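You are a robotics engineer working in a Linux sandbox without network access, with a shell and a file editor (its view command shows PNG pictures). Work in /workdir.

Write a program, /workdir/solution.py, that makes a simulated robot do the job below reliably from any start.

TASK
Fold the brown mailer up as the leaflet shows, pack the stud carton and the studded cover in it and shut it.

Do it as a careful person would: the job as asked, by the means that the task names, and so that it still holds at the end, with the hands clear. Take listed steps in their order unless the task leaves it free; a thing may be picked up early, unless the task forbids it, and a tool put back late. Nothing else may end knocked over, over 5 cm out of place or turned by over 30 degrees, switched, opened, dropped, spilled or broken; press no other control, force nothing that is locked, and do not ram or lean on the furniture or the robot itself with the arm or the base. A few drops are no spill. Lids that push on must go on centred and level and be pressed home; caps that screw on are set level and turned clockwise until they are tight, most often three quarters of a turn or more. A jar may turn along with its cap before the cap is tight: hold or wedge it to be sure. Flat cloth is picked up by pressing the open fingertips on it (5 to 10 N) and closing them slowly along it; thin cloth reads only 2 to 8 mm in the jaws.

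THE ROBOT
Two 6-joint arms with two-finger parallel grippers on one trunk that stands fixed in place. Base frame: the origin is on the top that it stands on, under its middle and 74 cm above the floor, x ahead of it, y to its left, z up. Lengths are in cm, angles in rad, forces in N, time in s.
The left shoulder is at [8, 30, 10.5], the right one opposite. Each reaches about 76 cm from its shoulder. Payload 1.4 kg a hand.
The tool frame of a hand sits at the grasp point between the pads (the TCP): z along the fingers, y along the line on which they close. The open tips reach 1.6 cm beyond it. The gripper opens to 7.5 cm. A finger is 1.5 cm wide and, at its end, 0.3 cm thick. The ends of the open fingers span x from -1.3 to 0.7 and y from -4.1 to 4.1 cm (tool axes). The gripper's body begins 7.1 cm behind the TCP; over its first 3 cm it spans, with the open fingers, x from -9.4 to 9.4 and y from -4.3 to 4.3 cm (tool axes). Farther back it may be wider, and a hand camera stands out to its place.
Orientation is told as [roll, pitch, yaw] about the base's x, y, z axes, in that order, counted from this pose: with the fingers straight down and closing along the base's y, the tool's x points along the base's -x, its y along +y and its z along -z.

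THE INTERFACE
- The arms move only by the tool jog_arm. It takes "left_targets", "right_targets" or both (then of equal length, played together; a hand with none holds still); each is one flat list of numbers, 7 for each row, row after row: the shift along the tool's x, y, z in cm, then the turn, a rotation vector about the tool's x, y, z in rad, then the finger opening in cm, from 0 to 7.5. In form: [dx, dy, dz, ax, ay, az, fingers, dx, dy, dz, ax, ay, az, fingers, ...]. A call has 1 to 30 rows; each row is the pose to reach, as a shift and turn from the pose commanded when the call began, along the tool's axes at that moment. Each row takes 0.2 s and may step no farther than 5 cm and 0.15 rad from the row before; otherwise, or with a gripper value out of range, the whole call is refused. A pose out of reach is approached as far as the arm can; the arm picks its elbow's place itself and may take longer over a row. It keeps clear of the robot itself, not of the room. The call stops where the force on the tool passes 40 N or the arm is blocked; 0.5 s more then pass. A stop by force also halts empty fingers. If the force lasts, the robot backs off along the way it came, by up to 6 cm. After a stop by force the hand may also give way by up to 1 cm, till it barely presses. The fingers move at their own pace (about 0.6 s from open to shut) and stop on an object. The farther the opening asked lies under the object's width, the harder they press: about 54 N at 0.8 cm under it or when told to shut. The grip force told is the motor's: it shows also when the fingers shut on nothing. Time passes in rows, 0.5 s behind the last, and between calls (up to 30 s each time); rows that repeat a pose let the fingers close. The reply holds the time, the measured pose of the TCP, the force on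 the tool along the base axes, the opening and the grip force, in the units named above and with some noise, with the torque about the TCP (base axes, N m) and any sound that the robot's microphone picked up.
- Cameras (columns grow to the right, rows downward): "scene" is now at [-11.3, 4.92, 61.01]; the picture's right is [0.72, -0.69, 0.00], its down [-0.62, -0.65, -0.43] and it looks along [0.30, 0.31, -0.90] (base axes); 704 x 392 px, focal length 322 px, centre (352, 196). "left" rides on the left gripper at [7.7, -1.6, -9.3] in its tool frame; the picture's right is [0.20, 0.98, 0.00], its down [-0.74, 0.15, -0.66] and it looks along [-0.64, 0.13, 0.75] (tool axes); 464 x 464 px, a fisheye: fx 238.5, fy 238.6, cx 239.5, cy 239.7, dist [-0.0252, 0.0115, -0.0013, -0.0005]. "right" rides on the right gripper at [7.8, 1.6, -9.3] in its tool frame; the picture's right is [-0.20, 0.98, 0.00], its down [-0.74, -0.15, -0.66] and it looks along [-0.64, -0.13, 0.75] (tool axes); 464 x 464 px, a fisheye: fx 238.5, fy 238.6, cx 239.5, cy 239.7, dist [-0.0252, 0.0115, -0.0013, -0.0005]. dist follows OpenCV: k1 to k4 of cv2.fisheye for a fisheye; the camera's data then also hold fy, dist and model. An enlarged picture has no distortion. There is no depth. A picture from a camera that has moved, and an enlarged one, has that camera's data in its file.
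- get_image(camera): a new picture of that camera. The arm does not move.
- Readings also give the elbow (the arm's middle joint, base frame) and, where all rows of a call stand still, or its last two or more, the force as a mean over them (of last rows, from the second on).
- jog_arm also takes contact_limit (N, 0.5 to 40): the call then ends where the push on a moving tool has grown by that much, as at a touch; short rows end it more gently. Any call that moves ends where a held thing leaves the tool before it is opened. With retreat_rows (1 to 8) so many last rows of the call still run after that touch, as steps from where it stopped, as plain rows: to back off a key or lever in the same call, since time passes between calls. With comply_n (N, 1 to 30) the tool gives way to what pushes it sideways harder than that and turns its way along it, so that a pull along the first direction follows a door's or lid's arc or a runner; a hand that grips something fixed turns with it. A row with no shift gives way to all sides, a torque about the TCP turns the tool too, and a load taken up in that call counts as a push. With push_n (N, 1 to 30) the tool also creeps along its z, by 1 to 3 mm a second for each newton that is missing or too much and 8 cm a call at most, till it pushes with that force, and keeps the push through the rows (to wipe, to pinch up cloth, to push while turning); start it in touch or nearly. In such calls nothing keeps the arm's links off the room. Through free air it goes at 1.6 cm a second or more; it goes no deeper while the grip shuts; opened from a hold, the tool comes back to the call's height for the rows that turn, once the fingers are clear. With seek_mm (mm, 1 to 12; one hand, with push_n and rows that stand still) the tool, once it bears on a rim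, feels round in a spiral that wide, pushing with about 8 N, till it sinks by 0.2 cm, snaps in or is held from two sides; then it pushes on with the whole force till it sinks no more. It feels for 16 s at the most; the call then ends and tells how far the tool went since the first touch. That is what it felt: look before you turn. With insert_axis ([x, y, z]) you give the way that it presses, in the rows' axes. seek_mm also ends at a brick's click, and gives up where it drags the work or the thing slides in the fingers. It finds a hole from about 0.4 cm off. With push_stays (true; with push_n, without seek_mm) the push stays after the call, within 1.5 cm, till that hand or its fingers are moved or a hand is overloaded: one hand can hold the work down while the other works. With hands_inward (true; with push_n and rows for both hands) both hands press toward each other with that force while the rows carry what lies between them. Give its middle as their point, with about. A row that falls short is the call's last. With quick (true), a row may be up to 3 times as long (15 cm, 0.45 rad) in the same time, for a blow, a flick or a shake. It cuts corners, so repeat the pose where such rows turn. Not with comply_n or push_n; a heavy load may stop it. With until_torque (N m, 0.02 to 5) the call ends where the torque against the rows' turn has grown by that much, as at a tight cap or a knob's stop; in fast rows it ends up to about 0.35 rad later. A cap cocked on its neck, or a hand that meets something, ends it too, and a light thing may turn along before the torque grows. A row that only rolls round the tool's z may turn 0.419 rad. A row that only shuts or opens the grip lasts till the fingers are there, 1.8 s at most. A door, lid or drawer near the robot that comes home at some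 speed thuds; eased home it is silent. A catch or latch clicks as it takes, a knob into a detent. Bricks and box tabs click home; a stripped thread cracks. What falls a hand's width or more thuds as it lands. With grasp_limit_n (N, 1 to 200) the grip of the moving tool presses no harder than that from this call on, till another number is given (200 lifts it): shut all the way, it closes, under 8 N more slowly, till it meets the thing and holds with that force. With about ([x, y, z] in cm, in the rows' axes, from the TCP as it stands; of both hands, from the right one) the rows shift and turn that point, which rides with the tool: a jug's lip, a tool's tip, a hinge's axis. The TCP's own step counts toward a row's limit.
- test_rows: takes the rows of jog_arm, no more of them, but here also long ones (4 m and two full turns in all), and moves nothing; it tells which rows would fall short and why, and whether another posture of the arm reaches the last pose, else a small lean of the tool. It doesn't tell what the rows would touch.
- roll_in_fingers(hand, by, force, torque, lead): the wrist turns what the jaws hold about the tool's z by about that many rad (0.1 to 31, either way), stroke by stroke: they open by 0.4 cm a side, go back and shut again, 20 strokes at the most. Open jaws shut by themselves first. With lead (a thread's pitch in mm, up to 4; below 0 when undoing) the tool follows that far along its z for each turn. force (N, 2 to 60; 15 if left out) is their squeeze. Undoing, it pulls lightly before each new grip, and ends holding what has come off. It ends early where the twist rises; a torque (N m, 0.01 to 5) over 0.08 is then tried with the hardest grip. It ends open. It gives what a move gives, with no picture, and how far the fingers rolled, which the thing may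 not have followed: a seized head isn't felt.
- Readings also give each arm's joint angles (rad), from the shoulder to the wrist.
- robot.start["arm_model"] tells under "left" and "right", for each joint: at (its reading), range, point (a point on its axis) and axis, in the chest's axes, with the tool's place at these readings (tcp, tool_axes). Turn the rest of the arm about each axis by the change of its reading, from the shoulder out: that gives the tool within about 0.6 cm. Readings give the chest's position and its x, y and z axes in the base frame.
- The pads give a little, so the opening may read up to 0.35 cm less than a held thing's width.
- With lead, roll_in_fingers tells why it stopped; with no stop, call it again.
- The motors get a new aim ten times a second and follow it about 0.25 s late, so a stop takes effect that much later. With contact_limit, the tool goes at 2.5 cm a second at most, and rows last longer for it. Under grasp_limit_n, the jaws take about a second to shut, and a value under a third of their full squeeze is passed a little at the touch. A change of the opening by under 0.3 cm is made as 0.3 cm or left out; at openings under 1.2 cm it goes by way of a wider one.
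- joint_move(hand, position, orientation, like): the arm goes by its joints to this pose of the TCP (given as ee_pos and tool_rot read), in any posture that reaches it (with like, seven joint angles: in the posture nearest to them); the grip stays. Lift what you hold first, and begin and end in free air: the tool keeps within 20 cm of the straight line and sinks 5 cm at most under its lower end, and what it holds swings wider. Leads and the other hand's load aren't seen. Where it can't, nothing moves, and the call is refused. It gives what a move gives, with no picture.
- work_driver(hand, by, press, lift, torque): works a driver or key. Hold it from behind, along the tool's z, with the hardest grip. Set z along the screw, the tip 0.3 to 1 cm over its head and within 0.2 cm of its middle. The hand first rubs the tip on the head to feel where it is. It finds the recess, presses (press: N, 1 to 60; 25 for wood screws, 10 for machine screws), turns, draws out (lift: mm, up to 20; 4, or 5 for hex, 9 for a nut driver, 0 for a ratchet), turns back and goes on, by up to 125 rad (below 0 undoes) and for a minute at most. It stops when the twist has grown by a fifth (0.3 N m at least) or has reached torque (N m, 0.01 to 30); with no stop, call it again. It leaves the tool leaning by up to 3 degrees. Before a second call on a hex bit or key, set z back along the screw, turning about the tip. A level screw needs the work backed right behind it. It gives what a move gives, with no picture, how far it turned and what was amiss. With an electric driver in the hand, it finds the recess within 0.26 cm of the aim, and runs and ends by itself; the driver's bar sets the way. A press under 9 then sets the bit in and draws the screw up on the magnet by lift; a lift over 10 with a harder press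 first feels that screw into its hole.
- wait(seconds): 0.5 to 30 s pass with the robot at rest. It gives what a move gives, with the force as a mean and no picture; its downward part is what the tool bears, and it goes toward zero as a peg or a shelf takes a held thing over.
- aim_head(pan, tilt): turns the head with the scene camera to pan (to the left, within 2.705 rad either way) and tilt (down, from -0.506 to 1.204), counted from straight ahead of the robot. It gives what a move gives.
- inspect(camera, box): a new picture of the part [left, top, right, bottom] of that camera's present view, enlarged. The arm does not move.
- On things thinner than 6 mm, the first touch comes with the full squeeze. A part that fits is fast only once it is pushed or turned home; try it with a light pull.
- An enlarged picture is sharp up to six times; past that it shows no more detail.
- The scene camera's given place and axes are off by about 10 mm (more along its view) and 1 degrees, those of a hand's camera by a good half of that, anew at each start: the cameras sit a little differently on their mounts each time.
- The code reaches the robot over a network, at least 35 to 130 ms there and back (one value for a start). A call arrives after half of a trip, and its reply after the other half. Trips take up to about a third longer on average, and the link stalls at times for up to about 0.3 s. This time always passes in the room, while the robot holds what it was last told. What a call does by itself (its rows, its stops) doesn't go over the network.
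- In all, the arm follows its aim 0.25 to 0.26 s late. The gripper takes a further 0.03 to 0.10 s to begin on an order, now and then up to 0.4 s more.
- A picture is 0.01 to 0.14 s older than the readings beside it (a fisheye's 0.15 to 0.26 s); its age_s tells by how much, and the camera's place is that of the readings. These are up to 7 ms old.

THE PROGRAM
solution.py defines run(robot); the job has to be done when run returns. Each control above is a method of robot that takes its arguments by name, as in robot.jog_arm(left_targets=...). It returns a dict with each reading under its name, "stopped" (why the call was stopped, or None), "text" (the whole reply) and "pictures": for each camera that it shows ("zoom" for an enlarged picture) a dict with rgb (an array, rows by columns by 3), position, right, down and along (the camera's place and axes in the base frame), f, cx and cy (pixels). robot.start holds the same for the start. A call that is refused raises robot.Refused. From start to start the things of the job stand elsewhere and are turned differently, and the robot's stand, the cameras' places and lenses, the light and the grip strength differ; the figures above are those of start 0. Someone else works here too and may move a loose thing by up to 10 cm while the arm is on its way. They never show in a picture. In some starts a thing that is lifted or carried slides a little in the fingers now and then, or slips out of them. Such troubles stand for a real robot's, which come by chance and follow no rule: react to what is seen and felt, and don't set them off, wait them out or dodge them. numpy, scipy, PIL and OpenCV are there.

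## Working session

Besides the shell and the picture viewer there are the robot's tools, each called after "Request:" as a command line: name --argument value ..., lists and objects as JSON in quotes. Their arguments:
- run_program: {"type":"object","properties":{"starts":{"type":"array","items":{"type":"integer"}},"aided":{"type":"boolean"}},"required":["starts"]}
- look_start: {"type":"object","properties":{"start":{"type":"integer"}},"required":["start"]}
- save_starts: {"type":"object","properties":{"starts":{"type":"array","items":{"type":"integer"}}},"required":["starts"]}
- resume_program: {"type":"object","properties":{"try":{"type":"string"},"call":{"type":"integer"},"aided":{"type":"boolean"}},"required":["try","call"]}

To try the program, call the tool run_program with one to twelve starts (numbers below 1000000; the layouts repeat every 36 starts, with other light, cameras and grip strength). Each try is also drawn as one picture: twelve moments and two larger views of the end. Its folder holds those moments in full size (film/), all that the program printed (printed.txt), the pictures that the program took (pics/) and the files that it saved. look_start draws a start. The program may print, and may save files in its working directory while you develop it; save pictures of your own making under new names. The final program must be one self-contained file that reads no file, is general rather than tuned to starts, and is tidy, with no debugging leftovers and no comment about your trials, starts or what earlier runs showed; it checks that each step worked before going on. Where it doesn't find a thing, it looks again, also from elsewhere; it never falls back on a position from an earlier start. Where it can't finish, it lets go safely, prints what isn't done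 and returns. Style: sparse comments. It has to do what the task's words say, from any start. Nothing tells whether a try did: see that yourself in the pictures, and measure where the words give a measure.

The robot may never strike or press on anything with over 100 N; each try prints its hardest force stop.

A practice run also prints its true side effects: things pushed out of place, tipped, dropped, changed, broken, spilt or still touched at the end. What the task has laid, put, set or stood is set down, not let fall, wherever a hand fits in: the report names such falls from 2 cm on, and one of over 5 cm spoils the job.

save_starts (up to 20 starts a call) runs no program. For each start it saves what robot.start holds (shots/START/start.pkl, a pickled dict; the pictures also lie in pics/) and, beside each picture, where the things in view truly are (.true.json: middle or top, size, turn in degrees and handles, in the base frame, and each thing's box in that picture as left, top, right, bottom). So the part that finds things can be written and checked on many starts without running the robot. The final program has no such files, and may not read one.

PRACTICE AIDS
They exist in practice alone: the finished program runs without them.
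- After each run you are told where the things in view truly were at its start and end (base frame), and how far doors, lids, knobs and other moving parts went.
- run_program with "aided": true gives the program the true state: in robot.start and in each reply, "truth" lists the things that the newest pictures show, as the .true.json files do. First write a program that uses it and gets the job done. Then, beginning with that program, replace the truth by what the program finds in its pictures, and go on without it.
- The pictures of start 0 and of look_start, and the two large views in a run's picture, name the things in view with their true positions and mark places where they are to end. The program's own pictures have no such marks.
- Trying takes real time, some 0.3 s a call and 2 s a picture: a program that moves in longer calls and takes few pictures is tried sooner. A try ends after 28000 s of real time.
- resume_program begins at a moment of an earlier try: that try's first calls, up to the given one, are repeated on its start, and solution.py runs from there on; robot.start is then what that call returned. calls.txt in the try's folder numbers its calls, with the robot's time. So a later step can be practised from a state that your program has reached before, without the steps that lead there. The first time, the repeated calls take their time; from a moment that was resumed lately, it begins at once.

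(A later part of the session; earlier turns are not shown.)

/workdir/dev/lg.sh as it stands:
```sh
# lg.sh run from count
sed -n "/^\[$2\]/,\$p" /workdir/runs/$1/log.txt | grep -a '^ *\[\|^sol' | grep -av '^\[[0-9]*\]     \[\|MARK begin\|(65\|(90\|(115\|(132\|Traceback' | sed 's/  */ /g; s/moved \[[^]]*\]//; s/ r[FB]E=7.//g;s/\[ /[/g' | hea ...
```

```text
truly, at the start (base frame, cm): brown mailer middle [18.9, -11.0, 0.2], turned -158.0 degrees; stud carton middle [27.0, 32.0, 1.0], turned -154.0 degrees; brown mailer inside top [19.0, -11.4, 0.3], turned -158.0 degrees; studded cover middle [15.5, 12.9, 0.9], turned 127.0 degrees; brown mailer left lid wing middle [36.8, -23.6, 0.2], turned to 0.0 degrees (shut 90.0, open 0.0); brown mailer tuck flap middle [28.9, -36.0, 0.2], turned to -0.0 degrees (shut 90.0, open 0.0); brown mailer lid middle [25.6, -28.0, 0.2], turned to -0.0 degrees (shut 90.0, open 0.0); brown mailer left back ear middle [34.6, -14.5, 0.2], turned to 0.0 degrees (shut 90.0, open 0.0); brown mailer back wall middle [22.3, -19.6, 0.2], turned to -0.0 degrees (shut 90.0, open 0.0); brown mailer left outer wall middle [31.8, -5.9, 0.2], turned to 0.0 degrees (shut 90.0, open 0.0); brown mailer right lid wing middle [14.6, -32.5, 0.2], turned to 0.0 degrees (shut 90.0, open 0.0); brown mailer left wall top middle [35.0, -4.6, 0.2], turned to 0.0 degrees (shut 90.0, open 0.0); brown mailer left inner wall middle [38.1, -3.4, 0.2], turned to 0.0 degrees (shut 90.0, open 0.0); brown mailer left front ear middle [27.8, 2.3, 0.2], turned to -0.0 degrees (shut 90.0, open 0.0); brown mailer right back ear middle [10.0, -24.3, 0.2], turned to 0.0 degrees (shut 90.0, open 0.0); brown mailer right outer wall middle [6.0, -16.1, 0.2], turned to 0.0 degrees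 (shut 90.0, open 0.0)
truly, at the end (base frame, cm): brown mailer middle [26.3, 7.8, 0.2], turned -85.0 degrees; stud carton middle [27.0, 32.0, 1.0], turned -154.0 degrees; brown mailer inside top [26.7, 7.9, 0.3], turned -85.0 degrees; studded cover middle [20.9, 40.0, 0.9], turned 105.0 degrees; brown mailer left inner wall middle [24.8, 24.7, 7.7], turned to 1.2 degrees (shut 90.0, open 0.0); brown mailer left wall top middle [24.9, 23.0, 4.9], turned to 12.0 degrees (shut 90.0, open 0.0); brown mailer left lid wing middle [34.0, 20.5, 12.1], turned to 0.2 degrees (shut 90.0, open 0.0); brown mailer left outer wall middle [25.1, 20.7, 2.4], turned to 46.4 degrees (shut 90.0, open 0.0); brown mailer left back ear middle [29.5, 19.3, 3.6], turned to 75.7 degrees (shut 90.0, open 0.0); brown mailer left front ear middle [21.5, 18.4, 3.4], turned to 79.9 degrees (shut 90.0, open 0.0); brown mailer lid middle [35.0, 8.6, 12.0], turned to -0.5 degrees (shut 90.0, open 0.0); brown mailer tuck flap middle [37.0, 8.8, 20.4], turned to -0.8 degrees (shut 90.0, open 0.0); brown mailer back wall middle [33.1, 8.5, 3.2], turned to 77.8 degrees (shut 90.0, open 0.0); brown mailer right wall top middle [27.6, -6.6, 5.3], turned to 58.1 degrees (shut 90.0, open 0.0); brown mailer front wall middle [19.8, 7.3, 3.2], turned to 82.9 degrees (shut 90.0, open 0.0); brown mailer right outer wall middle [27.4, -4.8, 2.6], turned to 51.5 degrees (shut 90.0, open 0.0)
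truly, parts that move: brown mailer left lid wing turns from 90 (shut) to 0 (open) degrees: 0 at the start, 0 to 0.3 on the way, 0.2 at the end; brown mailer tuck flap turns from 90 (shut) to 0 (open) degrees: -0 at the start, -1.1 to -0 on the way, -0.8 at the end; brown mailer lid turns from 90 (shut) to 0 (open) degrees: -0 at the start, -5.3 to 0.5 on the way, -0.5 at the end; brown mailer left back ear turns from 90 (shut) to 0 (open) degrees: 0 at the start, -20.3 to 132.1 on the way, 75.7 at the end; brown mailer back wall turns from 90 (shut) to 0 (open) degrees: -0 at the start, -0.7 to 137.5 on the way, 77.8 at the end; brown mailer left outer wall turns from 90 (shut) to 0 (open) degrees: 0 at the start, -0.5 to 92.8 on the way, 46.4 at the end; brown mailer right lid wing turns from 90 (shut) to 0 (open) degrees: 0 at the start, 0 to 1.3 on the way, 0.9 at the end; brown mailer left wall top turns from 90 (shut) to 0 (open) degrees: 0 at the start, 0 to 27.2 on the way, 12 at the end

start 120: the program ran to its end; ended at 1238 s after 566 calls; force stops 0; side effects: none; picture: runs/089_start120/film.png
truly, at the start (base frame, cm): brown mailer middle [28.0, 10.0, 0.2], turned 94.0 degrees; stud carton middle [18.5, 71.1, 1.0], turned 103.0 degrees; brown mailer inside top [27.6, 10.0, 0.3], turned 94.0 degrees; studded cover middle [22.4, 43.1, 0.9], turned -146.0 degrees; brown mailer left inner wall middle [29.6, -10.5, 0.2], turned to 0.0 degrees (shut 90.0, open 0.0); brown mailer left wall top middle [29.3, -7.2, 0.2], turned to 0.0 degrees (shut 90.0, open 0.0); brown mailer left front ear middle [38.1, -2.5, 0.2], turned to -0.0 degrees (shut 90.0, open 0.0); brown mailer left outer wall middle [29.1, -3.8, 0.2], turned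 to 0.0 degrees (shut 90.0, open 0.0); brown mailer left back ear middle [20.0, -3.9, 0.2], turned to 0.0 degrees (shut 90.0, open 0.0); brown mailer right inner wall middle [26.4, 30.6, 0.2], turned to 0.0 degrees (shut 90.0, open 0.0); leaflet middle [-16.3, 29.6, 13.3], turned 93.0 degrees; brown mailer right wall top middle [26.7, 27.3, 0.2], turned to 0.0 degrees (shut 90.0, open 0.0); brown mailer right back ear middle [18.0, 22.5, 0.2], turned to 0.0 degrees (shut 90.0, open 0.0); brown mailer right lid wing middle [8.8, 20.6, 0.2], turned to 0.0 degrees (shut 90.0, open 0.0); brown mailer right outer wall middle [27.0, 23.9, 0.2], turned to 0.0 degrees (shut 90.0, open 0.0); brown mailer left lid wing middle [10.6, -3.3, 0.2], turned to 0.0 degrees (shut 90.0, open 0.0)
truly, at the end (base frame, cm): brown mailer middle [29.3, -6.0, 0.2], turned -84.0 degrees; studded cover middle [29.1, -1.6, 1.2], turned -173.0 degrees; brown mailer right wall top middle [30.4, -16.4, 6.3], turned to 81.6 degrees (shut 90.0, open 0.0); brown mailer right outer wall middle [30.5, -16.7, 3.2], turned to 89.6 degrees (shut 90.0, open 0.0); brown mailer right inner wall middle [30.4, -16.0, 3.4], turned to 97.6 degrees (shut 90.0, open 0.0); brown mailer lid middle [29.3, -5.9, 6.0], turned to 91.0 degrees (shut 90.0, open 0.0); brown mailer front wall middle [23.1, -6.6, 3.2], turned to 89.2 degrees (shut 90.0, open 0.0); brown mailer left wall top middle [28.1, 4.5, 6.3], turned to 81.5 degrees (shut 90.0, open 0.0); brown mailer left outer wall middle [28.1, 4.8, 3.2], turned to 89.6 degrees (shut 90.0, open 0.0); brown mailer left inner wall middle [28.1, 4.1, 3.4], turned to 97.7 degrees (shut 90.0, open 0.0); brown mailer back wall middle [35.3, -5.3, 3.2], turned to 91.2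 degrees (shut 90.0, open 0.0); brown mailer left lid wing middle [28.2, 3.7, 3.8], turned to 90.0 degrees (shut 90.0, open 0.0); leaflet middle [-16.3, 29.6, 13.3], turned 93.0 degrees
truly, parts that move: brown mailer left inner wall turns from 90 (shut) to 0 (open) degrees: 0 at the start, 0 to 107.8 on the way, 97.7 at the end; brown mailer left wall top turns from 90 (shut) to 0 (open) degrees: 0 at the start, 0 to 99.6 on the way, 81.5 at the end; brown mailer left front ear turns from 90 (shut) to 0 (open) degrees: -0 at the start, -19 to 146.5 on the way, 89.5 at the end; brown mailer left outer wall turns from 90 (shut) to 0 (open) degrees: 0 at the start, -0.7 to 93 on the way, 89.6 at the end; brown mailer left back ear turns from 90 (shut) to 0 (open) degrees: 0 at the start, -20.9 to 141 on the way, 89.6 at the end; brown mailer right inner wall turns from 90 (shut) to 0 (open) degrees: 0 at the start, 0 to 109.6 on the way, 97.6 at the end; brown mailer right wall top turns from 90 (shut) to 0 (open) degrees: 0 at the start, 0 to 99.3 on the way, 81.6 at the end; brown mailer right back ear turns from 90 (shut) to 0 (open) degrees: 0 at the start, -1.2 to 139.8 on the way, 89.6 at the end

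start 123: the program ran to its end; ended at 1279 s after 610 calls; force stops 0; side effects: none; picture: runs/089_start123/film.png
truly, at the start (base frame, cm): brown mailer middle [29.7, -29.5, 0.2], turned 101.0 degrees; stud carton middle [19.0, 23.3, 1.0], turned -130.0 degrees; brown mailer inside top [29.3, -29.6, 0.3], turned 101.0 degrees; studded cover middle [35.0, 12.8, 0.9], turned -165.0 degrees; brown mailer front wall middle [38.7, -27.8, 0.2], turned to 0.0 degrees (shut 90.0, open 0.0); brown mailer left front ear middle [41.1, -40.8, 0.2], turned to -0.0 degrees (shut 90.0, open 0.0); brown mailer right front ear middle [36.1, -14.8, 0.2], turned to -0.0 degrees (shut 90.0, open 0.0); brown mailer left outer wall middle [32.3, -43.2, 0.2], turned to 0.0 degrees (shut 90.0, open 0.0); brown mailer left wall top middle [32.9, -46.5, 0.2], turned to 0.0 degrees (shut 90.0, open 0.0); brown mailer right outer wall middle [27.1, -15.9, 0.2], turned to 0.0 degrees (shut 90.0, open 0.0); brown mailer back wall middle [20.6, -31.3, 0.2], turned to -0.0 degrees (shut 90.0, open 0.0); brown mailer left inner wall middle [33.6, -49.8, 0.2], turned to 0.0 degrees (shut 90.0, open 0.0); brown mailer right wall top middle [26.5, -12.6, 0.2], turned to 0.0 degrees (shut 90.0, open 0.0); brown mailer left back ear middle [23.3, -44.2, 0.2], turned to 0.0 degrees (shut 90.0, open 0.0); brown mailer right back ear middle [18.3, -18.2, 0.2], turned to 0.0 degrees (shut 90.0, open 0.0); brown mailer right inner wall middle [25.9, -9.3, 0.2], turned to 0.0 degrees (shut 90.0, open 0.0)
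truly, at the end (base frame, cm): brown mailer middle [30.8, 1.2, 0.2], turned -106.0 degrees; stud carton middle [30.2, -3.4, 1.3], turned -14.0 degrees; studded cover middle [32.4, 4.1, 1.2], turned 165.0 degrees; brown mailer left wall top middle [33.8, 11.3, 6.3], turned to 79.3 degrees (shut 90.0, open 0.0); brown mailer left outer wall middle [33.9, 11.6, 3.2], turned to 89.6 degrees (shut 90.0, open 0.0); brown mailer left inner wall middle [33.7, 10.9, 3.4], turned to 99.9 degrees (shut 90.0, open 0.0); brown mailer right wall top middle [27.9, -8.9, 6.3], turned to 79.7 degrees (shut 90.0, open 0.0); brown mailer right lid wing middle [28.0, -8.1, 8.3], turned to 88.5 degrees (shut 90.0, open 0.0); brown mailer right outer wall middle [27.8, -9.2, 3.2], turned to 89.6 degrees (shut 90.0, open 0.0); brown mailer right inner wall middle [28.0, -8.6, 3.4], turned to 99.5 degrees (shut 90.0, open 0.0); felt dauber middle [21.0, 87.0, 3.2], turned 90.0 degrees; brown mailer tuck flap middle [25.3, 2.8, 12.4], turned to 65.8 degrees (shut 90.0, open 0.0); brown mailer front wall middle [24.9, 2.9, 3.2], turned to 89.6 degrees (shut 90.0, open 0.0); felt dauber middle [13.0, 87.0, 3.2], turned 90.0 degrees
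truly, parts that move: brown mailer front wall turns from 90 (shut) to 0 (open) degrees: 0 at the start, -0.3 to 143 on the way, 89.6 at the end; brown mailer left front ear turns from 90 (shut) to 0 (open) degrees: -0 at the start, -14.3 to 138.7 on the way, 89.6 at the end; brown mailer right front ear turns from 90 (shut) to 0 (open) degrees: -0 at the start, -14.3 to 142.7 on the way, 89.6 at the end; brown mailer left outer wall turns from 90 (shut) to 0 (open) degrees: 0 at the start, -0.4 to 92.2 on the way, 89.6 at the end; brown mailer left wall top turns from 90 (shut) to 0 (open) degrees: 0 at the start, 0 to 99.6 on the way, 79.3 at the end; brown mailer right outer wall turns from 90 (shut) to 0 (open) degrees: 0 at the start, -0.1 to 94.4 on the way, 89.6 at the end; brown mailer back wall turns from 90 (shut) to 0 (open) degrees: -0 at the start, -1.4 to 138.2 on the way, 91.1 at the end; brown mailer left inner wall turns from 90 (shut) to 0 (open) degrees: 0 at the start, 0 to 109.5 on the way, 99.9 at the end

start 126: the program ran to its end; ended at 1170 s after 548 calls; force stops 0; side effects: none; picture: runs/089_start126/film.png
truly, at the start (base frame, cm): brown mailer middle [26.7, -18.7, 0.2], turned 60.0 degrees; stud carton middle [36.2, 31.5, 1.0], turned -72.0 degrees; brown mailer inside top [26.3, -18.5, 0.3], turned 60.0 degrees; studded cover middle [22.2, 20.9, 0.9], turned -74.0 degrees; brown mailer front wall middle [34.6, -23.3, 0.2], turned to 0.0 degrees (shut 90.0, open 0.0); brown mailer left front ear middle [27.8, -34.7, 0.2], turned to -0.0 degrees (shut 90.0, open 0.0); brown mailer right front ear middle [41.2, -11.8, 0.2], turned to -0.0 degrees (shut 90.0, open 0.0); brown mailer left outer wall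 middle [19.7, -30.7, 0.2], turned to 0.0 degrees (shut 90.0, open 0.0); brown mailer left wall top middle [18.0, -33.7, 0.2], turned to 0.0 degrees (shut 90.0, open 0.0); brown mailer right outer wall middle [33.6, -6.7, 0.2], turned to 0.0 degrees (shut 90.0, open 0.0); brown mailer left inner wall middle [16.3, -36.5, 0.2], turned to 0.0 degrees (shut 90.0, open 0.0); brown mailer back wall middle [18.7, -14.1, 0.2], turned to -0.0 degrees (shut 90.0, open 0.0); brown mailer right wall top middle [35.4, -3.8, 0.2], turned to 0.0 degrees (shut 90.0, open 0.0); brown mailer left back ear middle [12.2, -25.6, 0.2], turned to 0.0 degrees (shut 90.0, open 0.0); brown mailer right inner wall middle [37.0, -0.9, 0.2], turned to 0.0 degrees (shut 90.0, open 0.0); brown mailer right back ear middle [25.5, -2.7, 0.2], turned to 0.0 degrees (shut 90.0, open 0.0)
truly, at the end (base frame, cm): brown mailer middle [28.5, -6.4, 0.2], turned -83.0 degrees; studded cover middle [28.4, -2.4, 1.2], turned 7.0 degrees; brown mailer right wall top middle [29.7, -16.8, 6.3], turned to 76.8 degrees (shut 90.0, open 0.0); brown mailer right outer wall middle [29.7, -17.2, 3.2], turned to 89.7 degrees (shut 90.0, open 0.0); brown mailer right inner wall middle [29.7, -16.5, 3.4], turned to 102.3 degrees (shut 90.0, open 0.0); brown mailer right lid wing middle [29.6, -16.0, 3.8], turned to 90.5 degrees (shut 90.0, open 0.0); brown mailer lid middle [28.5, -6.4, 6.0], turned to 91.0 degrees (shut 90.0, open 0.0); brown mailer front wall middle [22.3, -7.1, 3.2], turned to 89.2 degrees (shut 90.0, open 0.0); brown mailer tuck flap middle [22.6, -7.1, 3.1], turned to 88.6 degrees (shut 90.0, open 0.0); brown mailer left wall top middle [27.3, 4.0, 6.3], turned to 78.2 degrees (shut 90.0, open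 0.0); brown mailer back wall middle [34.5, -5.7, 3.2], turned to 91.2 degrees (shut 90.0, open 0.0); brown mailer left outer wall middle [27.2, 4.4, 3.2], turned to 89.7 degrees (shut 90.0, open 0.0); brown mailer left inner wall middle [27.3, 3.7, 3.4], turned to 101.0 degrees (shut 90.0, open 0.0); brown mailer left lid wing middle [27.4, 3.2, 3.8], turned to 90.7 degrees (shut 90.0, open 0.0)
truly, parts that move: brown mailer front wall turns from 90 (shut) to 0 (open) degrees: 0 at the start, 0 to 141.7 on the way, 89.2 at the end; brown mailer left front ear turns from 90 (shut) to 0 (open) degrees: -0 at the start, -11.5 to 146.6 on the way, 89.6 at the end; brown mailer right front ear turns from 90 (shut) to 0 (open) degrees: -0 at the start, -11.5 to 143.7 on the way, 89.6 at the end; brown mailer left outer wall turns from 90 (shut) to 0 (open) degrees: 0 at the start, -0.3 to 93.8 on the way, 89.7 at the end; brown mailer left wall top turns from 90 (shut) to 0 (open) degrees: 0 at the start, 0 to 99.6 on the way, 78.2 at the end; brown mailer right outer wall turns from 90 (shut) to 0 (open) degrees: 0 at the start, -0.2 to 94 on the way, 89.7 at the end; brown mailer left inner wall turns from 90 (shut) to 0 (open) degrees: 0 at the start, 0 to 110.3 on the way, 101 at the end; brown mailer back wall turns from 90 (shut) to 0 (open) degrees: -0 at the start, -1 to 138.7 on the way, 91.2 at the end

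start 129: the program ran to its end; ended at 1088 s after 505 calls; force stops 0; side effects: none; picture: runs/089_start129/film.png
truly, at the start (base frame, cm): brown mailer middle [28.5, 20.9, 0.2], turned 64.0 degrees; stud carton middle [6.1, 66.2, 1.0], turned 6.0 degrees; brown mailer inside top [28.1, 21.1, 0.3], turned 64.0 degrees; studded cover middle [30.5, 54.9, 0.9], turned 9.0 degrees; brown mailer right lid wing middle [17.3, 39.8, 0.2], turned to 0.0 degrees (shut 90.0, open 0.0); brown mailer right back ear middle [26.2, 36.8, 0.2], turned to 0.0 degrees (shut 90.0, open 0.0); brown mailer right inner wall middle [37.6, 39.4, 0.2], turned to 0.0 degrees (shut 90.0, open 0.0); brown mailer right wall top middle [36.1, 36.4, 0.2], turned to 0.0 degrees (shut 90.0, open 0.0); brown mailer tuck flap middle [4.3, 32.8, 0.2], turned to -0.0 degrees (shut 90.0, open 0.0); brown mailer right outer wall middle [34.6, 33.4, 0.2], turned to 0.0 degrees (shut 90.0, open 0.0); brown mailer lid middle [12.1, 29.0, 0.2], turned to -0.0 degrees (shut 90.0, open 0.0); brown mailer left front ear middle [30.8, 5.0, 0.2], turned to -0.0 degrees (shut 90.0, open 0.0); brown mailer back wall middle [20.2, 25.0, 0.2], turned to -0.0 degrees (shut 90.0, open 0.0); brown mailer left inner wall middle [19.4, 2.4, 0.2], turned to 0.0 degrees (shut 90.0, open 0.0); brown mailer left wall top middle [20.8, 5.4, 0.2], turned to 0.0 degrees (shut 90.0, open 0.0); brown mailer right front ear middle [42.4, 28.8, 0.2], turned to -0.0 degrees (shut 90.0, open 0.0)
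truly, at the end (base frame, cm): brown mailer middle [29.0, -5.8, 0.2], turned -83.0 degrees; studded cover middle [28.9, -1.3, 1.2], turned 8.0 degrees; brown mailer right wall top middle [30.2, -16.2, 6.3], turned to 79.1 degrees (shut 90.0, open 0.0); brown mailer right outer wall middle [30.3, -16.5, 3.2], turned to 89.6 degrees (shut 90.0, open 0.0); brown mailer right inner wall middle [30.2, -15.8, 3.4], turned to 100.1 degrees (shut 90.0, open 0.0); brown mailer lid middle [29.0, -5.8, 6.0], turned to 91.0 degrees (shut 90.0, open 0.0); brown mailer front wall middle [22.8, -6.5, 3.2], turned to 89.2 degrees (shut 90.0, open 0.0); brown mailer left wall top middle [27.7, 4.7, 6.3], turned to 79.0 degrees (shut 90.0, open 0.0); brown mailer left outer wall middle [27.7, 5.0, 3.2], turned to 89.6 degrees (shut 90.0, open 0.0); brown mailer back wall middle [35.0, -5.0, 3.2], turned to 91.2 degrees (shut 90.0, open 0.0); brown mailer left inner wall middle [27.8, 4.3, 3.4], turned to 100.2 degrees (shut 90.0, open 0.0); brown mailer left lid wing middle [27.8, 3.8, 3.8], turned to 90.7 degrees (shut 90.0, open 0.0)
truly, parts that move: brown mailer right lid wing turns from 90 (shut) to 0 (open) degrees: 0 at the start, 0 to 155.5 on the way, 91.3 at the end; brown mailer right back ear turns from 90 (shut) to 0 (open) degrees: 0 at the start, -1.1 to 139.1 on the way, 89.6 at the end; brown mailer right inner wall turns from 90 (shut) to 0 (open) degrees: 0 at the start, 0 to 110.8 on the way, 100.1 at the end; brown mailer right wall top turns from 90 (shut) to 0 (open) degrees: 0 at the start, 0 to 99.3 on the way, 79.1 at the end; brown mailer tuck flap turns from 90 (shut) to 0 (open) degrees: -0 at the start, -1.1 to 130.9 on the way, 88.6 at the end; brown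 mailer right outer wall turns from 90 (shut) to 0 (open) degrees: 0 at the start, -0.2 to 93.8 on the way, 89.6 at the end; brown mailer lid turns from 90 (shut) to 0 (open) degrees: -0 at the start, -6.2 to 91 on the way, 91 at the end; brown mailer left front ear turns from 90 (shut) to 0 (open) degrees: -0 at the start, -14.6 to 144.4 on the way, 89.5 at the end

start 132: the program ran to its end; ended at 224 s after 133 calls; force stops 0; side effects: none; picture: runs/089_start132/film.png
truly, at the start (base frame, cm): brown mailer middle [23.2, -36.6, 0.2], turned 115.0 degrees; stud carton middle [23.4, 6.0, 1.0], turned -138.0 degrees; brown mailer inside top [22.8, -36.8, 0.3], turned 115.0 degrees; studded cover middle [-0.2, -17.8, 0.9], turned 25.0 degrees; brown mailer front wall middle [31.5, -32.8, 0.2], turned to 0.0 degrees (shut 90.0, open 0.0); brown mailer left front ear middle [37.0, -44.8, 0.2], turned to -0.0 degrees (shut 90.0, open 0.0); brown mailer right front ear middle [25.8, -20.8, 0.2], turned to -0.0 degrees (shut 90.0, open 0.0); brown mailer left outer wall middle [29.1, -49.2, 0.2], turned to 0.0 degrees (shut 90.0, open 0.0); brown mailer right outer wall middle [17.3, -24.0, 0.2], turned to 0.0 degrees (shut 90.0, open 0.0); brown mailer left wall top middle [30.5, -52.3, 0.2], turned to 0.0 degrees (shut 90.0, open 0.0); brown mailer right wall top middle [15.9, -21.0, 0.2], turned to 0.0 degrees (shut 90.0, open 0.0); brown mailer left inner wall middle [31.9, -55.3, 0.2], turned to 0.0 degrees (shut 90.0, open 0.0); brown mailer back wall middle [14.8, -40.5, 0.2], turned to -0.0 degrees (shut 90.0, open 0.0); brown mailer right inner wall middle [14.5, -18.0, 0.2], turned to 0.0 degrees (shut 90.0, open 0.0); brown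 mailer left back ear middle [20.6, -52.5, 0.2], turned to 0.0 degrees (shut 90.0, open 0.0); brown mailer right back ear middle [9.4, -28.5, 0.2], turned to 0.0 degrees (shut 90.0, open 0.0)
truly, at the end (base frame, cm): brown mailer middle [23.2, -36.6, 0.2], turned 115.0 degrees; stud carton middle [30.4, 32.1, 1.0], turned -119.0 degrees; brown mailer inside top [22.8, -36.8, 0.3], turned 115.0 degrees; studded cover middle [-0.2, -17.8, 0.9], turned 25.0 degrees; brown mailer left outer wall middle [29.1, -49.2, 0.2], turned to 0.0 degrees (shut 90.0, open 0.0); brown mailer left wall top middle [30.5, -52.3, 0.2], turned to 0.0 degrees (shut 90.0, open 0.0); brown mailer left back ear middle [20.6, -52.5, 0.2], turned to 0.0 degrees (shut 90.0, open 0.0); brown mailer left front ear middle [37.0, -44.8, 0.2], turned to -0.0 degrees (shut 90.0, open 0.0); brown mailer left inner wall middle [31.9, -55.3, 0.2], turned to 0.0 degrees (shut 90.0, open 0.0); brown mailer back wall middle [14.8, -40.5, 0.2], turned to -0.0 degrees (shut 90.0, open 0.0); brown mailer front wall middle [31.5, -32.8, 0.2], turned to 0.0 degrees (shut 90.0, open 0.0); brown mailer left lid wing middle [11.6, -55.2, 0.2], turned to 0.0 degrees (shut 90.0, open 0.0); brown mailer lid middle [6.7, -44.4, 0.2], turned to -0.0 degrees (shut 90.0, open 0.0); brown mailer right outer wall middle [17.3, -24.0, 0.2], turned to 0.0 degrees (shut 90.0, open 0.0); brown mailer right back ear middle [9.4, -28.5, 0.2], turned to 0.0 degrees (shut 90.0, open 0.0); brown mailer right front ear middle [25.8, -20.8, 0.2], turned to -0.0 degrees (shut 90.0, open 0.0)
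truly, parts that move: brown mailer front wall turns from 90 (shut) to 0 (open) degrees: 0 at the start, 0 to 0 on the way, 0 at the end; brown mailer left front ear turns from 90 (shut) to 0 (open) degrees: -0 at the start, -0 to -0 on the way, -0 at the end; brown mailer right front ear turns from 90 (shut) to 0 (open) degrees: -0 at the start, -0 to -0 on the way, -0 at the end; brown mailer left outer wall turns from 90 (shut) to 0 (open) degrees: 0 at the start, 0 to 0 on the way, 0 at the end; brown mailer right outer wall turns from 90 (shut) to 0 (open) degrees: 0 at the start, 0 to 0 on the way, 0 at the end; brown mailer left wall top turns from 90 (shut) to 0 (open) degrees: 0 at the start, 0 to 0 on the way, 0 at the end; brown mailer right wall top turns from 90 (shut) to 0 (open) degrees: 0 at the start, 0 to 0 on the way, 0 at the end; brown mailer left inner wall turns from 90 (shut) to 0 (open) degrees: 0 at the start, 0 to 0 on the way, 0 at the end

start 135: the program ran to its end; ended at 871 s after 415 calls; force stops 0; side effects: none; picture: runs/089_start135/film.png
truly, at the start (base frame, cm): brown mailer middle [24.6, -15.9, 0.2], turned 67.0 degrees; stud carton middle [33.8, 16.1, 1.0], turned 52.0 degrees; brown mailer inside top [24.2, -15.7, 0.3], turned 67.0 degrees; studded cover middle [10.6, 14.2, 0.9], turned -47.0 degrees; brown mailer front wall middle [33.0, -19.5, 0.2], turned to 0.0 degrees (shut 90.0, open 0.0); brown mailer left front ear middle [27.7, -31.6, 0.2], turned to -0.0 degrees (shut 90.0, open 0.0); brown mailer left outer wall middle [19.1, -28.7, 0.2], turned to 0.0 degrees (shut 90.0, open 0.0); brown mailer left wall top middle [17.8, -31.8, 0.2], turned to 0.0 degrees (shut 90.0, open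 0.0); brown mailer right front ear middle [38.1, -7.3, 0.2], turned to -0.0 degrees (shut 90.0, open 0.0); brown mailer left inner wall middle [16.5, -34.8, 0.2], turned to 0.0 degrees (shut 90.0, open 0.0); brown mailer right inner wall middle [32.7, 3.1, 0.2], turned to 0.0 degrees (shut 90.0, open 0.0); brown mailer right outer wall middle [30.1, -3.1, 0.2], turned to 0.0 degrees (shut 90.0, open 0.0); brown mailer left back ear middle [11.1, -24.5, 0.2], turned to 0.0 degrees (shut 90.0, open 0.0); brown mailer back wall middle [16.1, -12.3, 0.2], turned to -0.0 degrees (shut 90.0, open 0.0); brown mailer right wall top middle [31.4, 0.0, 0.2], turned to 0.0 degrees (shut 90.0, open 0.0); brown mailer right back ear middle [21.5, -0.1, 0.2], turned to 0.0 degrees (shut 90.0, open 0.0)
truly, at the end (base frame, cm): brown mailer middle [27.1, 6.3, 0.2], turned -84.0 degrees; stud carton middle [29.4, 36.9, 1.0], turned 75.0 degrees; brown mailer inside top [27.5, 6.3, 0.3], turned -84.0 degrees; studded cover middle [20.6, 38.5, 0.9], turned 77.0 degrees; brown mailer left inner wall middle [25.3, 22.9, 7.9], turned to 1.2 degrees (shut 90.0, open 0.0); brown mailer left wall top middle [25.4, 21.3, 5.0], turned to 13.4 degrees (shut 90.0, open 0.0); brown mailer left lid wing middle [34.0, 19.1, 12.2], turned to 0.5 degrees (shut 90.0, open 0.0); brown mailer left outer wall middle [25.7, 19.1, 2.4], turned to 47.4 degrees (shut 90.0, open 0.0); brown mailer left back ear middle [29.8, 17.4, 3.5], turned to 84.6 degrees (shut 90.0, open 0.0); brown mailer left front ear middle [22.2, 16.5, 3.3], turned to 84.9 degrees (shut 90.0, open 0.0); brown mailer right wall top middle [28.6, -8.0, 5.4], turned to 53.8 degrees (shut 90.0, open 0.0); brown mailer lid middle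 [35.2, 7.2, 12.1], turned to -0.4 degrees (shut 90.0, open 0.0); brown mailer tuck flap middle [36.8, 7.3, 20.6], turned to -0.5 degrees (shut 90.0, open 0.0); brown mailer back wall middle [33.7, 7.0, 3.2], turned to 80.3 degrees (shut 90.0, open 0.0); brown mailer right outer wall middle [28.4, -6.3, 2.6], turned to 53.9 degrees (shut 90.0, open 0.0); brown mailer right inner wall middle [28.3, -4.9, 6.4], turned to 59.8 degrees (shut 90.0, open 0.0)
truly, parts that move: brown mailer front wall turns from 90 (shut) to 0 (open) degrees: 0 at the start, -0.1 to 143.2 on the way, 84.9 at the end; brown mailer left front ear turns from 90 (shut) to 0 (open) degrees: -0 at the start, -14.7 to 146.6 on the way, 84.9 at the end; brown mailer left outer wall turns from 90 (shut) to 0 (open) degrees: 0 at the start, -0.6 to 93 on the way, 47.4 at the end; brown mailer left wall top turns from 90 (shut) to 0 (open) degrees: 0 at the start, 0 to 29.7 on the way, 13.4 at the end; brown mailer right front ear turns from 90 (shut) to 0 (open) degrees: -0 at the start, -14.7 to 148 on the way, 87 at the end; brown mailer left inner wall turns from 90 (shut) to 0 (open) degrees: 0 at the start, 0 to 12.7 on the way, 1.2 at the end; brown mailer right inner wall turns from 90 (shut) to 0 (open) degrees: 0 at the start, 0 to 113.4 on the way, 59.8 at the end; brown mailer right outer wall turns from 90 (shut) to 0 (open) degrees: 0 at the start, -0.2 to 96.7 on the way, 53.9 at the end

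start 138: the program ran to its end; ended at 768 s after 361 calls; force stops 0; side effects: none; picture: runs/089_start138/film.png
truly, at the start (base frame, cm): brown mailer middle [23.7, 21.5, 0.2], turned 72.0 degrees; stud carton middle [11.2, 59.9, 1.0], turned 43.0 degrees; brown mailer inside top [23.3, 21.6, 0.3], turned 72.0 degrees; studded cover middle [34.8, 64.5, 0.9], turned -11.0 degrees; brown mailer right front ear middle [36.4, 31.3, 0.2], turned to -0.0 degrees (shut 90.0, open 0.0); brown mailer right outer wall middle [28.0, 34.7, 0.2], turned to 0.0 degrees (shut 90.0, open 0.0); brown mailer front wall middle [32.4, 18.6, 0.2], turned to 0.0 degrees (shut 90.0, open 0.0); brown mailer right wall top middle [29.0, 37.9, 0.2], turned to 0.0 degrees (shut 90.0, open 0.0); brown mailer right inner wall middle [30.1, 41.1, 0.2], turned to 0.0 degrees (shut 90.0, open 0.0); brown mailer right back ear middle [19.2, 36.9, 0.2], turned to 0.0 degrees (shut 90.0, open 0.0); brown mailer back wall middle [14.9, 24.3, 0.2], turned to -0.0 degrees (shut 90.0, open 0.0); brown mailer left front ear middle [28.3, 6.1, 0.2], turned to -0.0 degrees (shut 90.0, open 0.0); brown mailer left outer wall middle [19.4, 8.3, 0.2], turned to 0.0 degrees (shut 90.0, open 0.0); brown mailer right lid wing middle [9.9, 38.5, 0.2], turned to 0.0 degrees (shut 90.0, open 0.0); brown mailer left wall top middle [18.4, 5.0, 0.2], turned to 0.0 degrees (shut 90.0, open 0.0); brown mailer lid middle [6.4, 27.1, 0.2], turned to -0.0 degrees (shut 90.0, open 0.0)
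truly, at the end (base frame, cm): brown mailer middle [26.5, 7.2, 0.2], turned -85.0 degrees; stud carton middle [11.2, 59.9, 1.0], turned 43.0 degrees; brown mailer inside top [26.9, 7.3, 0.3], turned -85.0 degrees; studded cover middle [34.8, 64.5, 0.9], turned -11.0 degrees; brown mailer left inner wall middle [25.1, 24.0, 7.9], turned to 1.2 degrees (shut 90.0, open 0.0); brown mailer left wall top middle [25.2, 22.3, 5.0], turned to 11.3 degrees (shut 90.0, open 0.0); brown mailer left lid wing middle [34.1, 19.9, 12.1], turned to 0.4 degrees (shut 90.0, open 0.0); brown mailer left outer wall middle [25.4, 20.1, 2.4], turned to 47.7 degrees (shut 90.0, open 0.0); brown mailer left back ear middle [29.7, 18.6, 3.6], turned to 77.4 degrees (shut 90.0, open 0.0); brown mailer left front ear middle [21.8, 17.7, 3.4], turned to 83.0 degrees (shut 90.0, open 0.0); brown mailer lid middle [35.1, 8.0, 12.0], turned to -0.4 degrees (shut 90.0, open 0.0); brown mailer tuck flap middle [36.9, 8.1, 20.5], turned to -0.9 degrees (shut 90.0, open 0.0); brown mailer back wall middle [33.2, 7.8, 3.2], turned to 78.3 degrees (shut 90.0, open 0.0); brown mailer right wall top middle [27.7, -7.2, 5.2], turned to 58.3 degrees (shut 90.0, open 0.0); brown mailer front wall middle [20.0, 6.7, 3.2], turned to 82.5 degrees (shut 90.0, open 0.0); brown mailer right outer wall middle [27.6, -5.5, 2.5], turned to 51.1 degrees (shut 90.0, open 0.0)
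truly, parts that move: brown mailer right front ear turns from 90 (shut) to 0 (open) degrees: -0 at the start, -7 to 139.3 on the way, 81.1 at the end; brown mailer right outer wall turns from 90 (shut) to 0 (open) degrees: 0 at the start, -0.1 to 93.3 on the way, 51.1 at the end; brown mailer front wall turns from 90 (shut) to 0 (open) degrees: 0 at the start, -0.1 to 139.6 on the way, 82.5 at the end; brown mailer right wall top turns from 90 (shut) to 0 (open) degrees: 0 at the start, 0 to 98.7 on the way, 58.3 at the end; brown mailer right inner wall turns from 90 (shut) to 0 (open) degrees: 0 at the start, 0 to 95.5 on the way, 52.5 at the end; brown mailer right back ear turns from 90 (shut) to 0 (open) degrees: 0 at the start, -1.1 to 139.7 on the way, 81.3 at the end; brown mailer back wall turns from 90 (shut) to 0 (open) degrees: -0 at the start, -0.8 to 138 on the way, 78.3 at the end; brown mailer left front ear turns from 90 (shut) to 0 (open) degrees: -0 at the start, -7 to 142.5 on the way, 83 at the end

start 141: the program ran to its end; ended at 996 s after 467 calls; force stops 1, the hardest at 40 N; side effects: none; picture: runs/089_start141/film.png
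truly, at the start (base frame, cm): brown mailer middle [26.5, -24.0, 0.2], turned 65.0 degrees; stud carton middle [11.7, -1.1, 1.2], turned -62.0 degrees; brown mailer inside top [26.2, -23.8, 0.3], turned 65.0 degrees; studded cover middle [19.1, 12.8, 0.9], turned 156.0 degrees; brown mailer front wall middle [34.8, -27.9, 0.2], turned to 0.0 degrees (shut 90.0, open 0.0); brown mailer right front ear middle [40.4, -15.9, 0.2], turned to -0.0 degrees (shut 90.0, open 0.0); brown mailer left front ear middle [29.1, -39.8, 0.2], turned to -0.0 degrees (shut 90.0, open 0.0); brown mailer right outer wall middle [32.5, -11.4, 0.2], turned to 0.0 degrees (shut 90.0, open 0.0); brown mailer left outer wall middle [20.6, -36.5, 0.2], turned to -0.0 degrees (shut 90.0, open 0.0); brown mailer right wall top middle [33.9, -8.3, 0.2], turned to 0.0 degrees (shut 90.0, open 0.0); brown mailer left wall top middle [19.1, -39.6, 0.2], turned to -0.0 degrees (shut 90.0, open 0.0); brown mailer back wall middle [18.2, -20.0, 0.2], turned to -0.0 degrees (shut 90.0, open 0.0); brown mailer right inner wall middle [35.3, -5.3, 0.2], turned to 0.0 degrees (shut 90.0, open 0.0); brown mailer left inner wall middle [17.7, -42.6, 0.2], turned to 0.0 degrees (shut 90.0, open 0.0); brown mailer right back ear middle [24.0, -8.1, 0.2], turned to 0.0 degrees (shut 90.0, open 0.0); brown mailer left back ear middle [12.7, -32.0, 0.2], turned to 0.0 degrees (shut 90.0, open 0.0)
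truly, at the end (base frame, cm): brown mailer middle [26.8, 7.4, 0.2], turned -87.0 degrees; stud carton middle [21.8, 33.0, 1.0], turned -91.0 degrees; brown mailer inside top [27.2, 7.4, 0.3], turned -87.0 degrees; studded cover middle [30.2, 32.1, 0.9], turned -120.0 degrees; brown mailer left inner wall middle [25.9, 25.3, 6.9], turned to 0.8 degrees (shut 90.0, open 0.0); brown mailer left wall top middle [26.0, 23.1, 4.3], turned to 10.1 degrees (shut 90.0, open 0.0); brown mailer left lid wing middle [35.6, 19.8, 11.9], turned to -1.3 degrees (shut 90.0, open 0.0); brown mailer left outer wall middle [26.1, 20.6, 2.1], turned to 39.6 degrees (shut 90.0, open 0.0); brown mailer left back ear middle [30.6, 19.1, 3.6], turned to 68.5 degrees (shut 90.0, open 0.0); brown mailer left front ear middle [22.6, 18.0, 3.3], turned to 82.5 degrees (shut 90.0, open 0.0); felt dauber middle [21.0, 82.0, 3.2], turned 90.0 degrees; brown mailer lid middle [36.2, 7.9, 11.8], turned to -0.5 degrees (shut 90.0, open 0.0); brown mailer tuck flap middle [38.6, 8.0, 20.1], turned to -1.0 degrees (shut 90.0, open 0.0); brown mailer right wall top middle [27.5, -7.2, 5.3], turned to 34.2 degrees (shut 90.0, open 0.0); brown mailer back wall middle [33.7, 7.7, 3.1], turned to 74.6 degrees (shut 90.0, open 0.0); felt dauber middle [13.0, 82.0, 3.2], turned 90.0 degrees
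truly, parts that move: brown mailer front wall turns from 90 (shut) to 0 (open) degrees: 0 at the start, -0.3 to 144 on the way, 85.7 at the end; brown mailer right front ear turns from 90 (shut) to 0 (open) degrees: -0 at the start, -17.3 to 140.3 on the way, 83.7 at the end; brown mailer left front ear turns from 90 (shut) to 0 (open) degrees: -0 at the start, -17.3 to 142.8 on the way, 82.5 at the end; brown mailer right outer wall turns from 90 (shut) to 0 (open) degrees: 0 at the start, -0.1 to 94.3 on the way, 51.7 at the end; brown mailer left outer wall turns from 90 (shut) to 0 (open) degrees: -0 at the start, -0.8 to 92.1 on the way, 39.6 at the end; brown mailer right wall top turns from 90 (shut) to 0 (open) degrees: 0 at the start, 0 to 60.6 on the way, 34.2 at the end; brown mailer left wall top turns from 90 (shut) to 0 (open) degrees: -0 at the start, -0 to 24.8 on the way, 10.1 at the end; brown mailer back wall turns from 90 (shut) to 0 (open) degrees: -0 at the start, -1.7 to 138 on the way, 74.6 at the end
```

```bash
cd /workdir; cat > dev/sm.sh <<'E'
# summary of attempts per run
for d in /workdir/runs/$1_*; do echo -n "${d##*start}: "; grep -a 'MARK begin\|^sol\.\|Error' $d/log.txt | sed 's/ t=.*//; s/MARK begin //; s/\(rais\|fold\|roll\|pack\|mov\|find\|measur\|feel\|lay\|creas\|tuck\|press\)ing \(the\|for the\)/\1/; s/ wall//; s/ side//; s/^sol\.[A-Za-z]*: /!/' | awk '{n=$1; k=$0; sub(/^\[[0-9]+\] /,"",k); if (k ~ /^!/) {printf "%s %s; ", (shown? "":last), k; shown=1} else {if (k==pk) {printf "%s AGAIN%s; ", (shown? "":last), n; shown=1} else shown=0; pk=k; last=$0}} END {print ""}' | cut -c1-${2:-700}; done
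E
bash dev/sm.sh 089
```

```text
108: [184] rais front !a move ended early (out of reach);  !the mailer is out of sight; 
111: [258] fold left ears AGAIN[276];  AGAIN[288]; [334] roll right !the card is not in the jaws;  AGAIN[350]; [381] roll left !the inner was not caught;  AGAIN[401]; 
114: [298] fold left ears AGAIN[316];  AGAIN[328]; [400] roll left !the inner was not caught;  AGAIN[418]; 
117: [305] roll right !the inner was not caught;  AGAIN[329];  !the box was moved;  AGAIN[334];  !the box was moved;  AGAIN[339];  !the box was moved;  !it did not work in four attempts; 
120: [249] fold left ears AGAIN[267];  AGAIN[279]; [325] roll right !the card is not in the jaws;  AGAIN[341]; [374] roll left !the inner was not caught;  AGAIN[394]; 
123: [290] fold left ears AGAIN[308]; [354] roll right !the card is not in the jaws;  AGAIN[370];  !the card is not in the jaws;  AGAIN[391]; [422] roll left !the inner was not caught;  AGAIN[442]; [574] tuck lid in AGAIN[595];  !the box was moved;  AGAIN[600];  !the box was moved;  AGAIN[605];  !the box was moved;  !it did not work in four attempts; 
126: [324] roll right !the card is not in the jaws;  AGAIN[340]; [372] roll left !the inner was not caught;  AGAIN[392]; 
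129: [334] roll left !the inner was not caught;  AGAIN[352]; 
132: [83] mov cover aside !a move ended early (out of reach);  AGAIN[105];  !there is no way to move the cover;  AGAIN[131];  !there is no way to move the cover;  AGAIN[132];  !there is no way to move the cover;  !it did not work in four attempts; 
135: [359] roll right !the card is not in the jaws;  AGAIN[375];  !a move ended early (out of reach);  AGAIN[405];  !the box was moved;  AGAIN[410];  !the box was moved;  !it did not work in four attempts; 
138: [320] roll right !the inner was not caught;  AGAIN[344];  !the box was moved;  AGAIN[349];  !the box was moved;  AGAIN[356];  !the box was moved;  !it did not work in four attempts; 
141: [115] lay mailer square !a move ended early (stopped in row 3 (left hand): the force on the tool passed its limit at 40 N (the readings are from after the stop); the commanded pose is now the measured one);  AGAIN[178]; [308] fold left ears AGAIN[326]; [374] roll right !the card is not in the jaws;  AGAIN[390];  !the tabs did not click home;  AGAIN[457];  !the box was moved;  AGAIN[462];  !the box was moved;  !it did not work in four attempts; 
```

```bash
cd /workdir; sed -i 's/s\/ r\[FB\]E=7.\/\/g;//' dev/lg.sh; bash dev/lg.sh 089_start126 324 46 200 | sed 's/box \[/[/'
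```

```text
[324] LOOK 0.015 err [0.08 0.21 -0.32]  FW=90/88 BW=71/69 rOW=42/50 rWT=20/6 1.0s
[326] LOOK 0.018 err [0.04 0.29 0.44]  FW=90/87 BW=71/69 0.3s
[330] up tip [-0.63 13.16 3.28] F[1.7, -8.0, 1.6] op 5.92 [27.5 7.9 11. ] FW=87 BW=69 lFE=85 rFE=103 lBE=83 rBE=94 lOW=50 rOW=91 lWT=18 rWT=25 rIW=9
[331] caged tip [-0.06 11.87 4.78] F[-0.7, -5.2, 2.9] op 5.62 [27.5 7.9 11. ] FW=87 BW=69 lFE=85 rFE=104 lBE=83 rBE=100 lOW=50 rOW=91 lWT=18 rWT=51 rIW=14
[335] FAILED attempt
sol.Lost: the card is not in the jaws
 [338] MOVED [27.2 9.4 10. ] [27.1 15.7 1. ]
[340] LOOK 0.059 err [0.02 0.97 -1.98]  FW=90/84 BW=60/58 0.4s
[344] LOOK 0.048 err [0.08 1.51 -3.29]  FW=90/84 BW=55/58 0.4s
[345] held tip [-6.37 6.51 3.3 ] F[-0.4, 0.4, 1.4] op 0.25 [27.2 15.6 -2. ] FW=89 BW=60 lFE=86 rFE=86 lBE=75 rBE=78 lOW=48 rOW=50 lWT=18 rWT=23 rIW=2
[347] LOOK 0.038 err [0.15 1.08 -2.26]  FW=90/88 BW=64/61 0.4s
[351] up tip [-0.46 11.72 4.44] F[2.4, -3.8, 1.3] op 6.04 [27.9 6.4 9. ] FW=88 BW=61 lFE=85 rFE=90 lBE=75 rBE=97 lOW=48 rOW=90 lWT=18 rWT=43 rIW=12
[352] caged tip [-0.15 11.61 4.84] F[-0.6, -4.9, 1.4] op 5.73 [27.9 6.4 9. ] FW=88 BW=61 lFE=85 rFE=90 lBE=75 rBE=96 lOW=48 rOW=90 lWT=18 rWT=37 rIW=40
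[357] ear tip [3.27 10.5 3.25] F[1.6, -0.7, 1.1] op 0.21 [27.5 7.3 6. ] FW=88 BW=62 lFE=85 rFE=90 lBE=93 rBE=90 lOW=48 rOW=90 lWT=18 rWT=40 rIW=31
[358] backed tip [-0.17 10.62 4.09] F[0.0, -1.8, 1.6] op 4.65 [27.5 7.3 6. ] FW=88 BW=62 lFE=85 rFE=90 lBE=93 rBE=90 lOW=48 rOW=90 lWT=18 rWT=80 rIW=37
[361] low tip [-0.16 10.57 3.21] F[-1.6, -2.9, 2.5] op 3.35 [27.5 7.4 6. ] FW=88 BW=62 lFE=85 rFE=90 lBE=93 rBE=90 lOW=48 rOW=90 lWT=18 rWT=98 rIW=42
[363] squeezed tip [-0. 10.49 2.62] F[0.1, 1.6, 4.8] op 0.85 [27.6 7.5 6. ] FW=88 BW=62 lFE=85 rFE=90 lBE=93 rBE=90 lOW=48 rOW=90 lWT=18 rWT=71 rIW=109
[365] light 0.80 11.9 tip [-0.71 10.6 3.73] F[-0.4, 0.4, -0.7] op 0.91 [27.9 7.1 8. ] FW=88 BW=88 lFE=85 rFE=90 lBE=91 rBE=90 lOW=48 rOW=90 lWT=18 rWT=69 rIW=111
 [366] TXT ['heard: click, click']
[366] slid 2 tip [-0.31 10.37 2.9 ] F[-6.4, -4.4, 18.7] op 0.94 [28.1 7.3 8. ] FW=88 BW=88 lFE=85 rFE=90 lBE=91 rBE=90 lOW=48 rOW=90 lWT=18 rWT=80 rIW=101
[372] LOOK 0.018 err [0.01 0.1 0.73]  FW=90/88 BW=89/89 0.3s
[376] LOOK 0.019 err [0.07 0.24 -0.21]  FW=90/88 BW=89/89 0.4s
[380] up tip [-0.59 11.91 4.3 ] F[2.5, 2.0, 1.3] op 6.02 [27.4 -7.8 -10. ] FW=88 BW=89 lFE=90 rFE=90 lBE=90 rBE=90 lOW=90 rOW=90 lWT=34 rWT=79 lIW=8 rIW=102
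[381] caged tip [-0.32 11.5 4.79] F[-0.2, 4.1, 0.3] op 5.69 [27.4 -7.8 -11. ] FW=88 BW=89 lFE=90 rFE=90 lBE=90 rBE=90 lOW=90 rOW=90 lWT=57 rWT=79 lIW=10 rIW=102
[382] backed tip [-0.12 10.39 4.33] F[-0.6, 1.4, 2.3] op 4.6 [27.4 -7.8 -11. ] FW=88 BW=89 lFE=90 rFE=90 lBE=90 rBE=90 lOW=90 rOW=90 lWT=99 rWT=79 lIW=13 rIW=102
[384] low tip [0.07 9.95 3.66] F[-0.7, 2.5, 2.7] op 3.45 [27.4 -7.8 -11. ] FW=88 BW=89 lFE=90 rFE=90 lBE=90 rBE=90 lOW=90 rOW=90 lWT=100 rWT=79 lIW=34 rIW=102
[386] squeezed tip [0.25 10.11 2.96] F[-0.9, 0.2, 5.9] op 1.47 [27.4 -7.9 -11. ] FW=88 BW=89 lFE=90 rFE=90 lBE=90 rBE=90 lOW=89 rOW=90 lWT=79 rWT=79 lIW=90 rIW=102
sol.Lost: the inner wall was not caught
[392] LOOK 0.097 err [0.23 -0.31 1.72]  FW=90/88 BW=90/89 0.5s
[394] LOOK 0.100 err [0.19 -0.95 3.17]  FW=89/88 BW=90/89 3.2s
[395] held tip [-2.12 10.6 3.72] F[-0.8, -0.3, 1.1] op 0.88 [27. -8. -9.] FW=88 BW=89 lFE=85 rFE=90 lBE=86 rBE=90 lOW=52 rOW=90 lWT=59 rWT=79 lIW=50 rIW=102
[397] LOOK 0.096 err [0.12 -0.88 3.77]  FW=90/88 BW=90/89 0.4s
[401] up tip [-0.82 12.02 3.92] F[4.9, 0.3, -0.2] op 5.99 [26.7 -7.3 -9. ] FW=88 BW=89 lFE=89 rFE=90 lBE=89 rBE=90 lOW=88 rOW=90 lWT=58 rWT=78 lIW=49 rIW=102
[402] caged tip [-0.8 11.89 3.96] F[0.5, 4.2, -1.7] op 5.71 [26.7 -7.3 -9. ] FW=88 BW=89 lFE=89 rFE=90 lBE=89 rBE=90 lOW=88 rOW=90 lWT=58 rWT=79 lIW=49 rIW=102
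[403] backed tip [-0.63 11.67 3.61] F[-0.7, 4.7, 1.1] op 4.68 [26.7 -7.4 -9. ] FW=88 BW=89 lFE=90 rFE=90 lBE=90 rBE=90 lOW=90 rOW=90 lWT=70 rWT=79 lIW=58 rIW=102
[405] low tip [-0.59 11.62 2.67] F[-0.3, 3.0, 1.3] op 3.48 [26.7 -7.4 -9. ] FW=88 BW=89 lFE=90 rFE=90 lBE=90 rBE=90 lOW=90 rOW=90 lWT=82 rWT=79 lIW=66 rIW=102
[406] squeezed tip [-0.42 11.25 2.32] F[0.8, -0.3, 5.6] op 0.88 [26.6 -7.8 -9. ] FW=87 BW=89 lFE=90 rFE=90 lBE=90 rBE=90 lOW=90 rOW=90 lWT=70 rWT=78 lIW=110 rIW=102
[408] light 0.80 18.9 tip [-0.86 11.76 3.14] F[1.0, 1.5, 0.1] op 0.94 [26.6 -6.7 -8. ] tilt 2 FW=87 BW=89 lFE=90 rFE=90 lBE=90 rBE=90 lOW=90 rOW=90 lWT=70 rWT=78 lIW=110 rIW=102
[409] slid 0 tip [-0.98 11.35 2.06] F[-4.3, 5.6, 17.7] op 0.92 [26.4 -7.2 -8. ] FW=87 BW=89 lFE=90 rFE=90 lBE=90 rBE=90 lOW=90 rOW=90 lWT=72 rWT=77 lIW=108 rIW=103
[412] light 0.90 7.2 tip [-0.78 11.29 3.4 ] F[1.2, -0.2, 0.1] op 0.99 [26.5 -7.3 -8. ] FW=87 BW=89 lFE=90 rFE=90 lBE=90 rBE=90 lOW=90 rOW=90 lWT=78 rWT=77 lIW=102 rIW=103
 [413] TXT ['heard: click, click']
[413] slid 2 tip [-0.46 11.13 1.66] F[-2.2, 3.7, 11.9] op 0.99 [26.5 -7.4 -8. ] FW=88 BW=89 lFE=90 rFE=90 lBE=90 rBE=90 lOW=90 rOW=90 lWT=80 rWT=77 lIW=100 rIW=103
[419] LOOK 0.010 err [0.16 0.09 -0.2 ]  FW=90/89 BW=90/89 0.4s
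[422] LOOK 0.016 err [0.17 0.14 0.04]  FW=90/89 BW=90/89 0.4s
[425] carton scene 0.96 [35.96 31.5 108. ] err -0.2 -0.0 0
[428] hand carton 0.9311697483062744 [36.02 31.48 107. ] err -0.2 -0.0 -1
```

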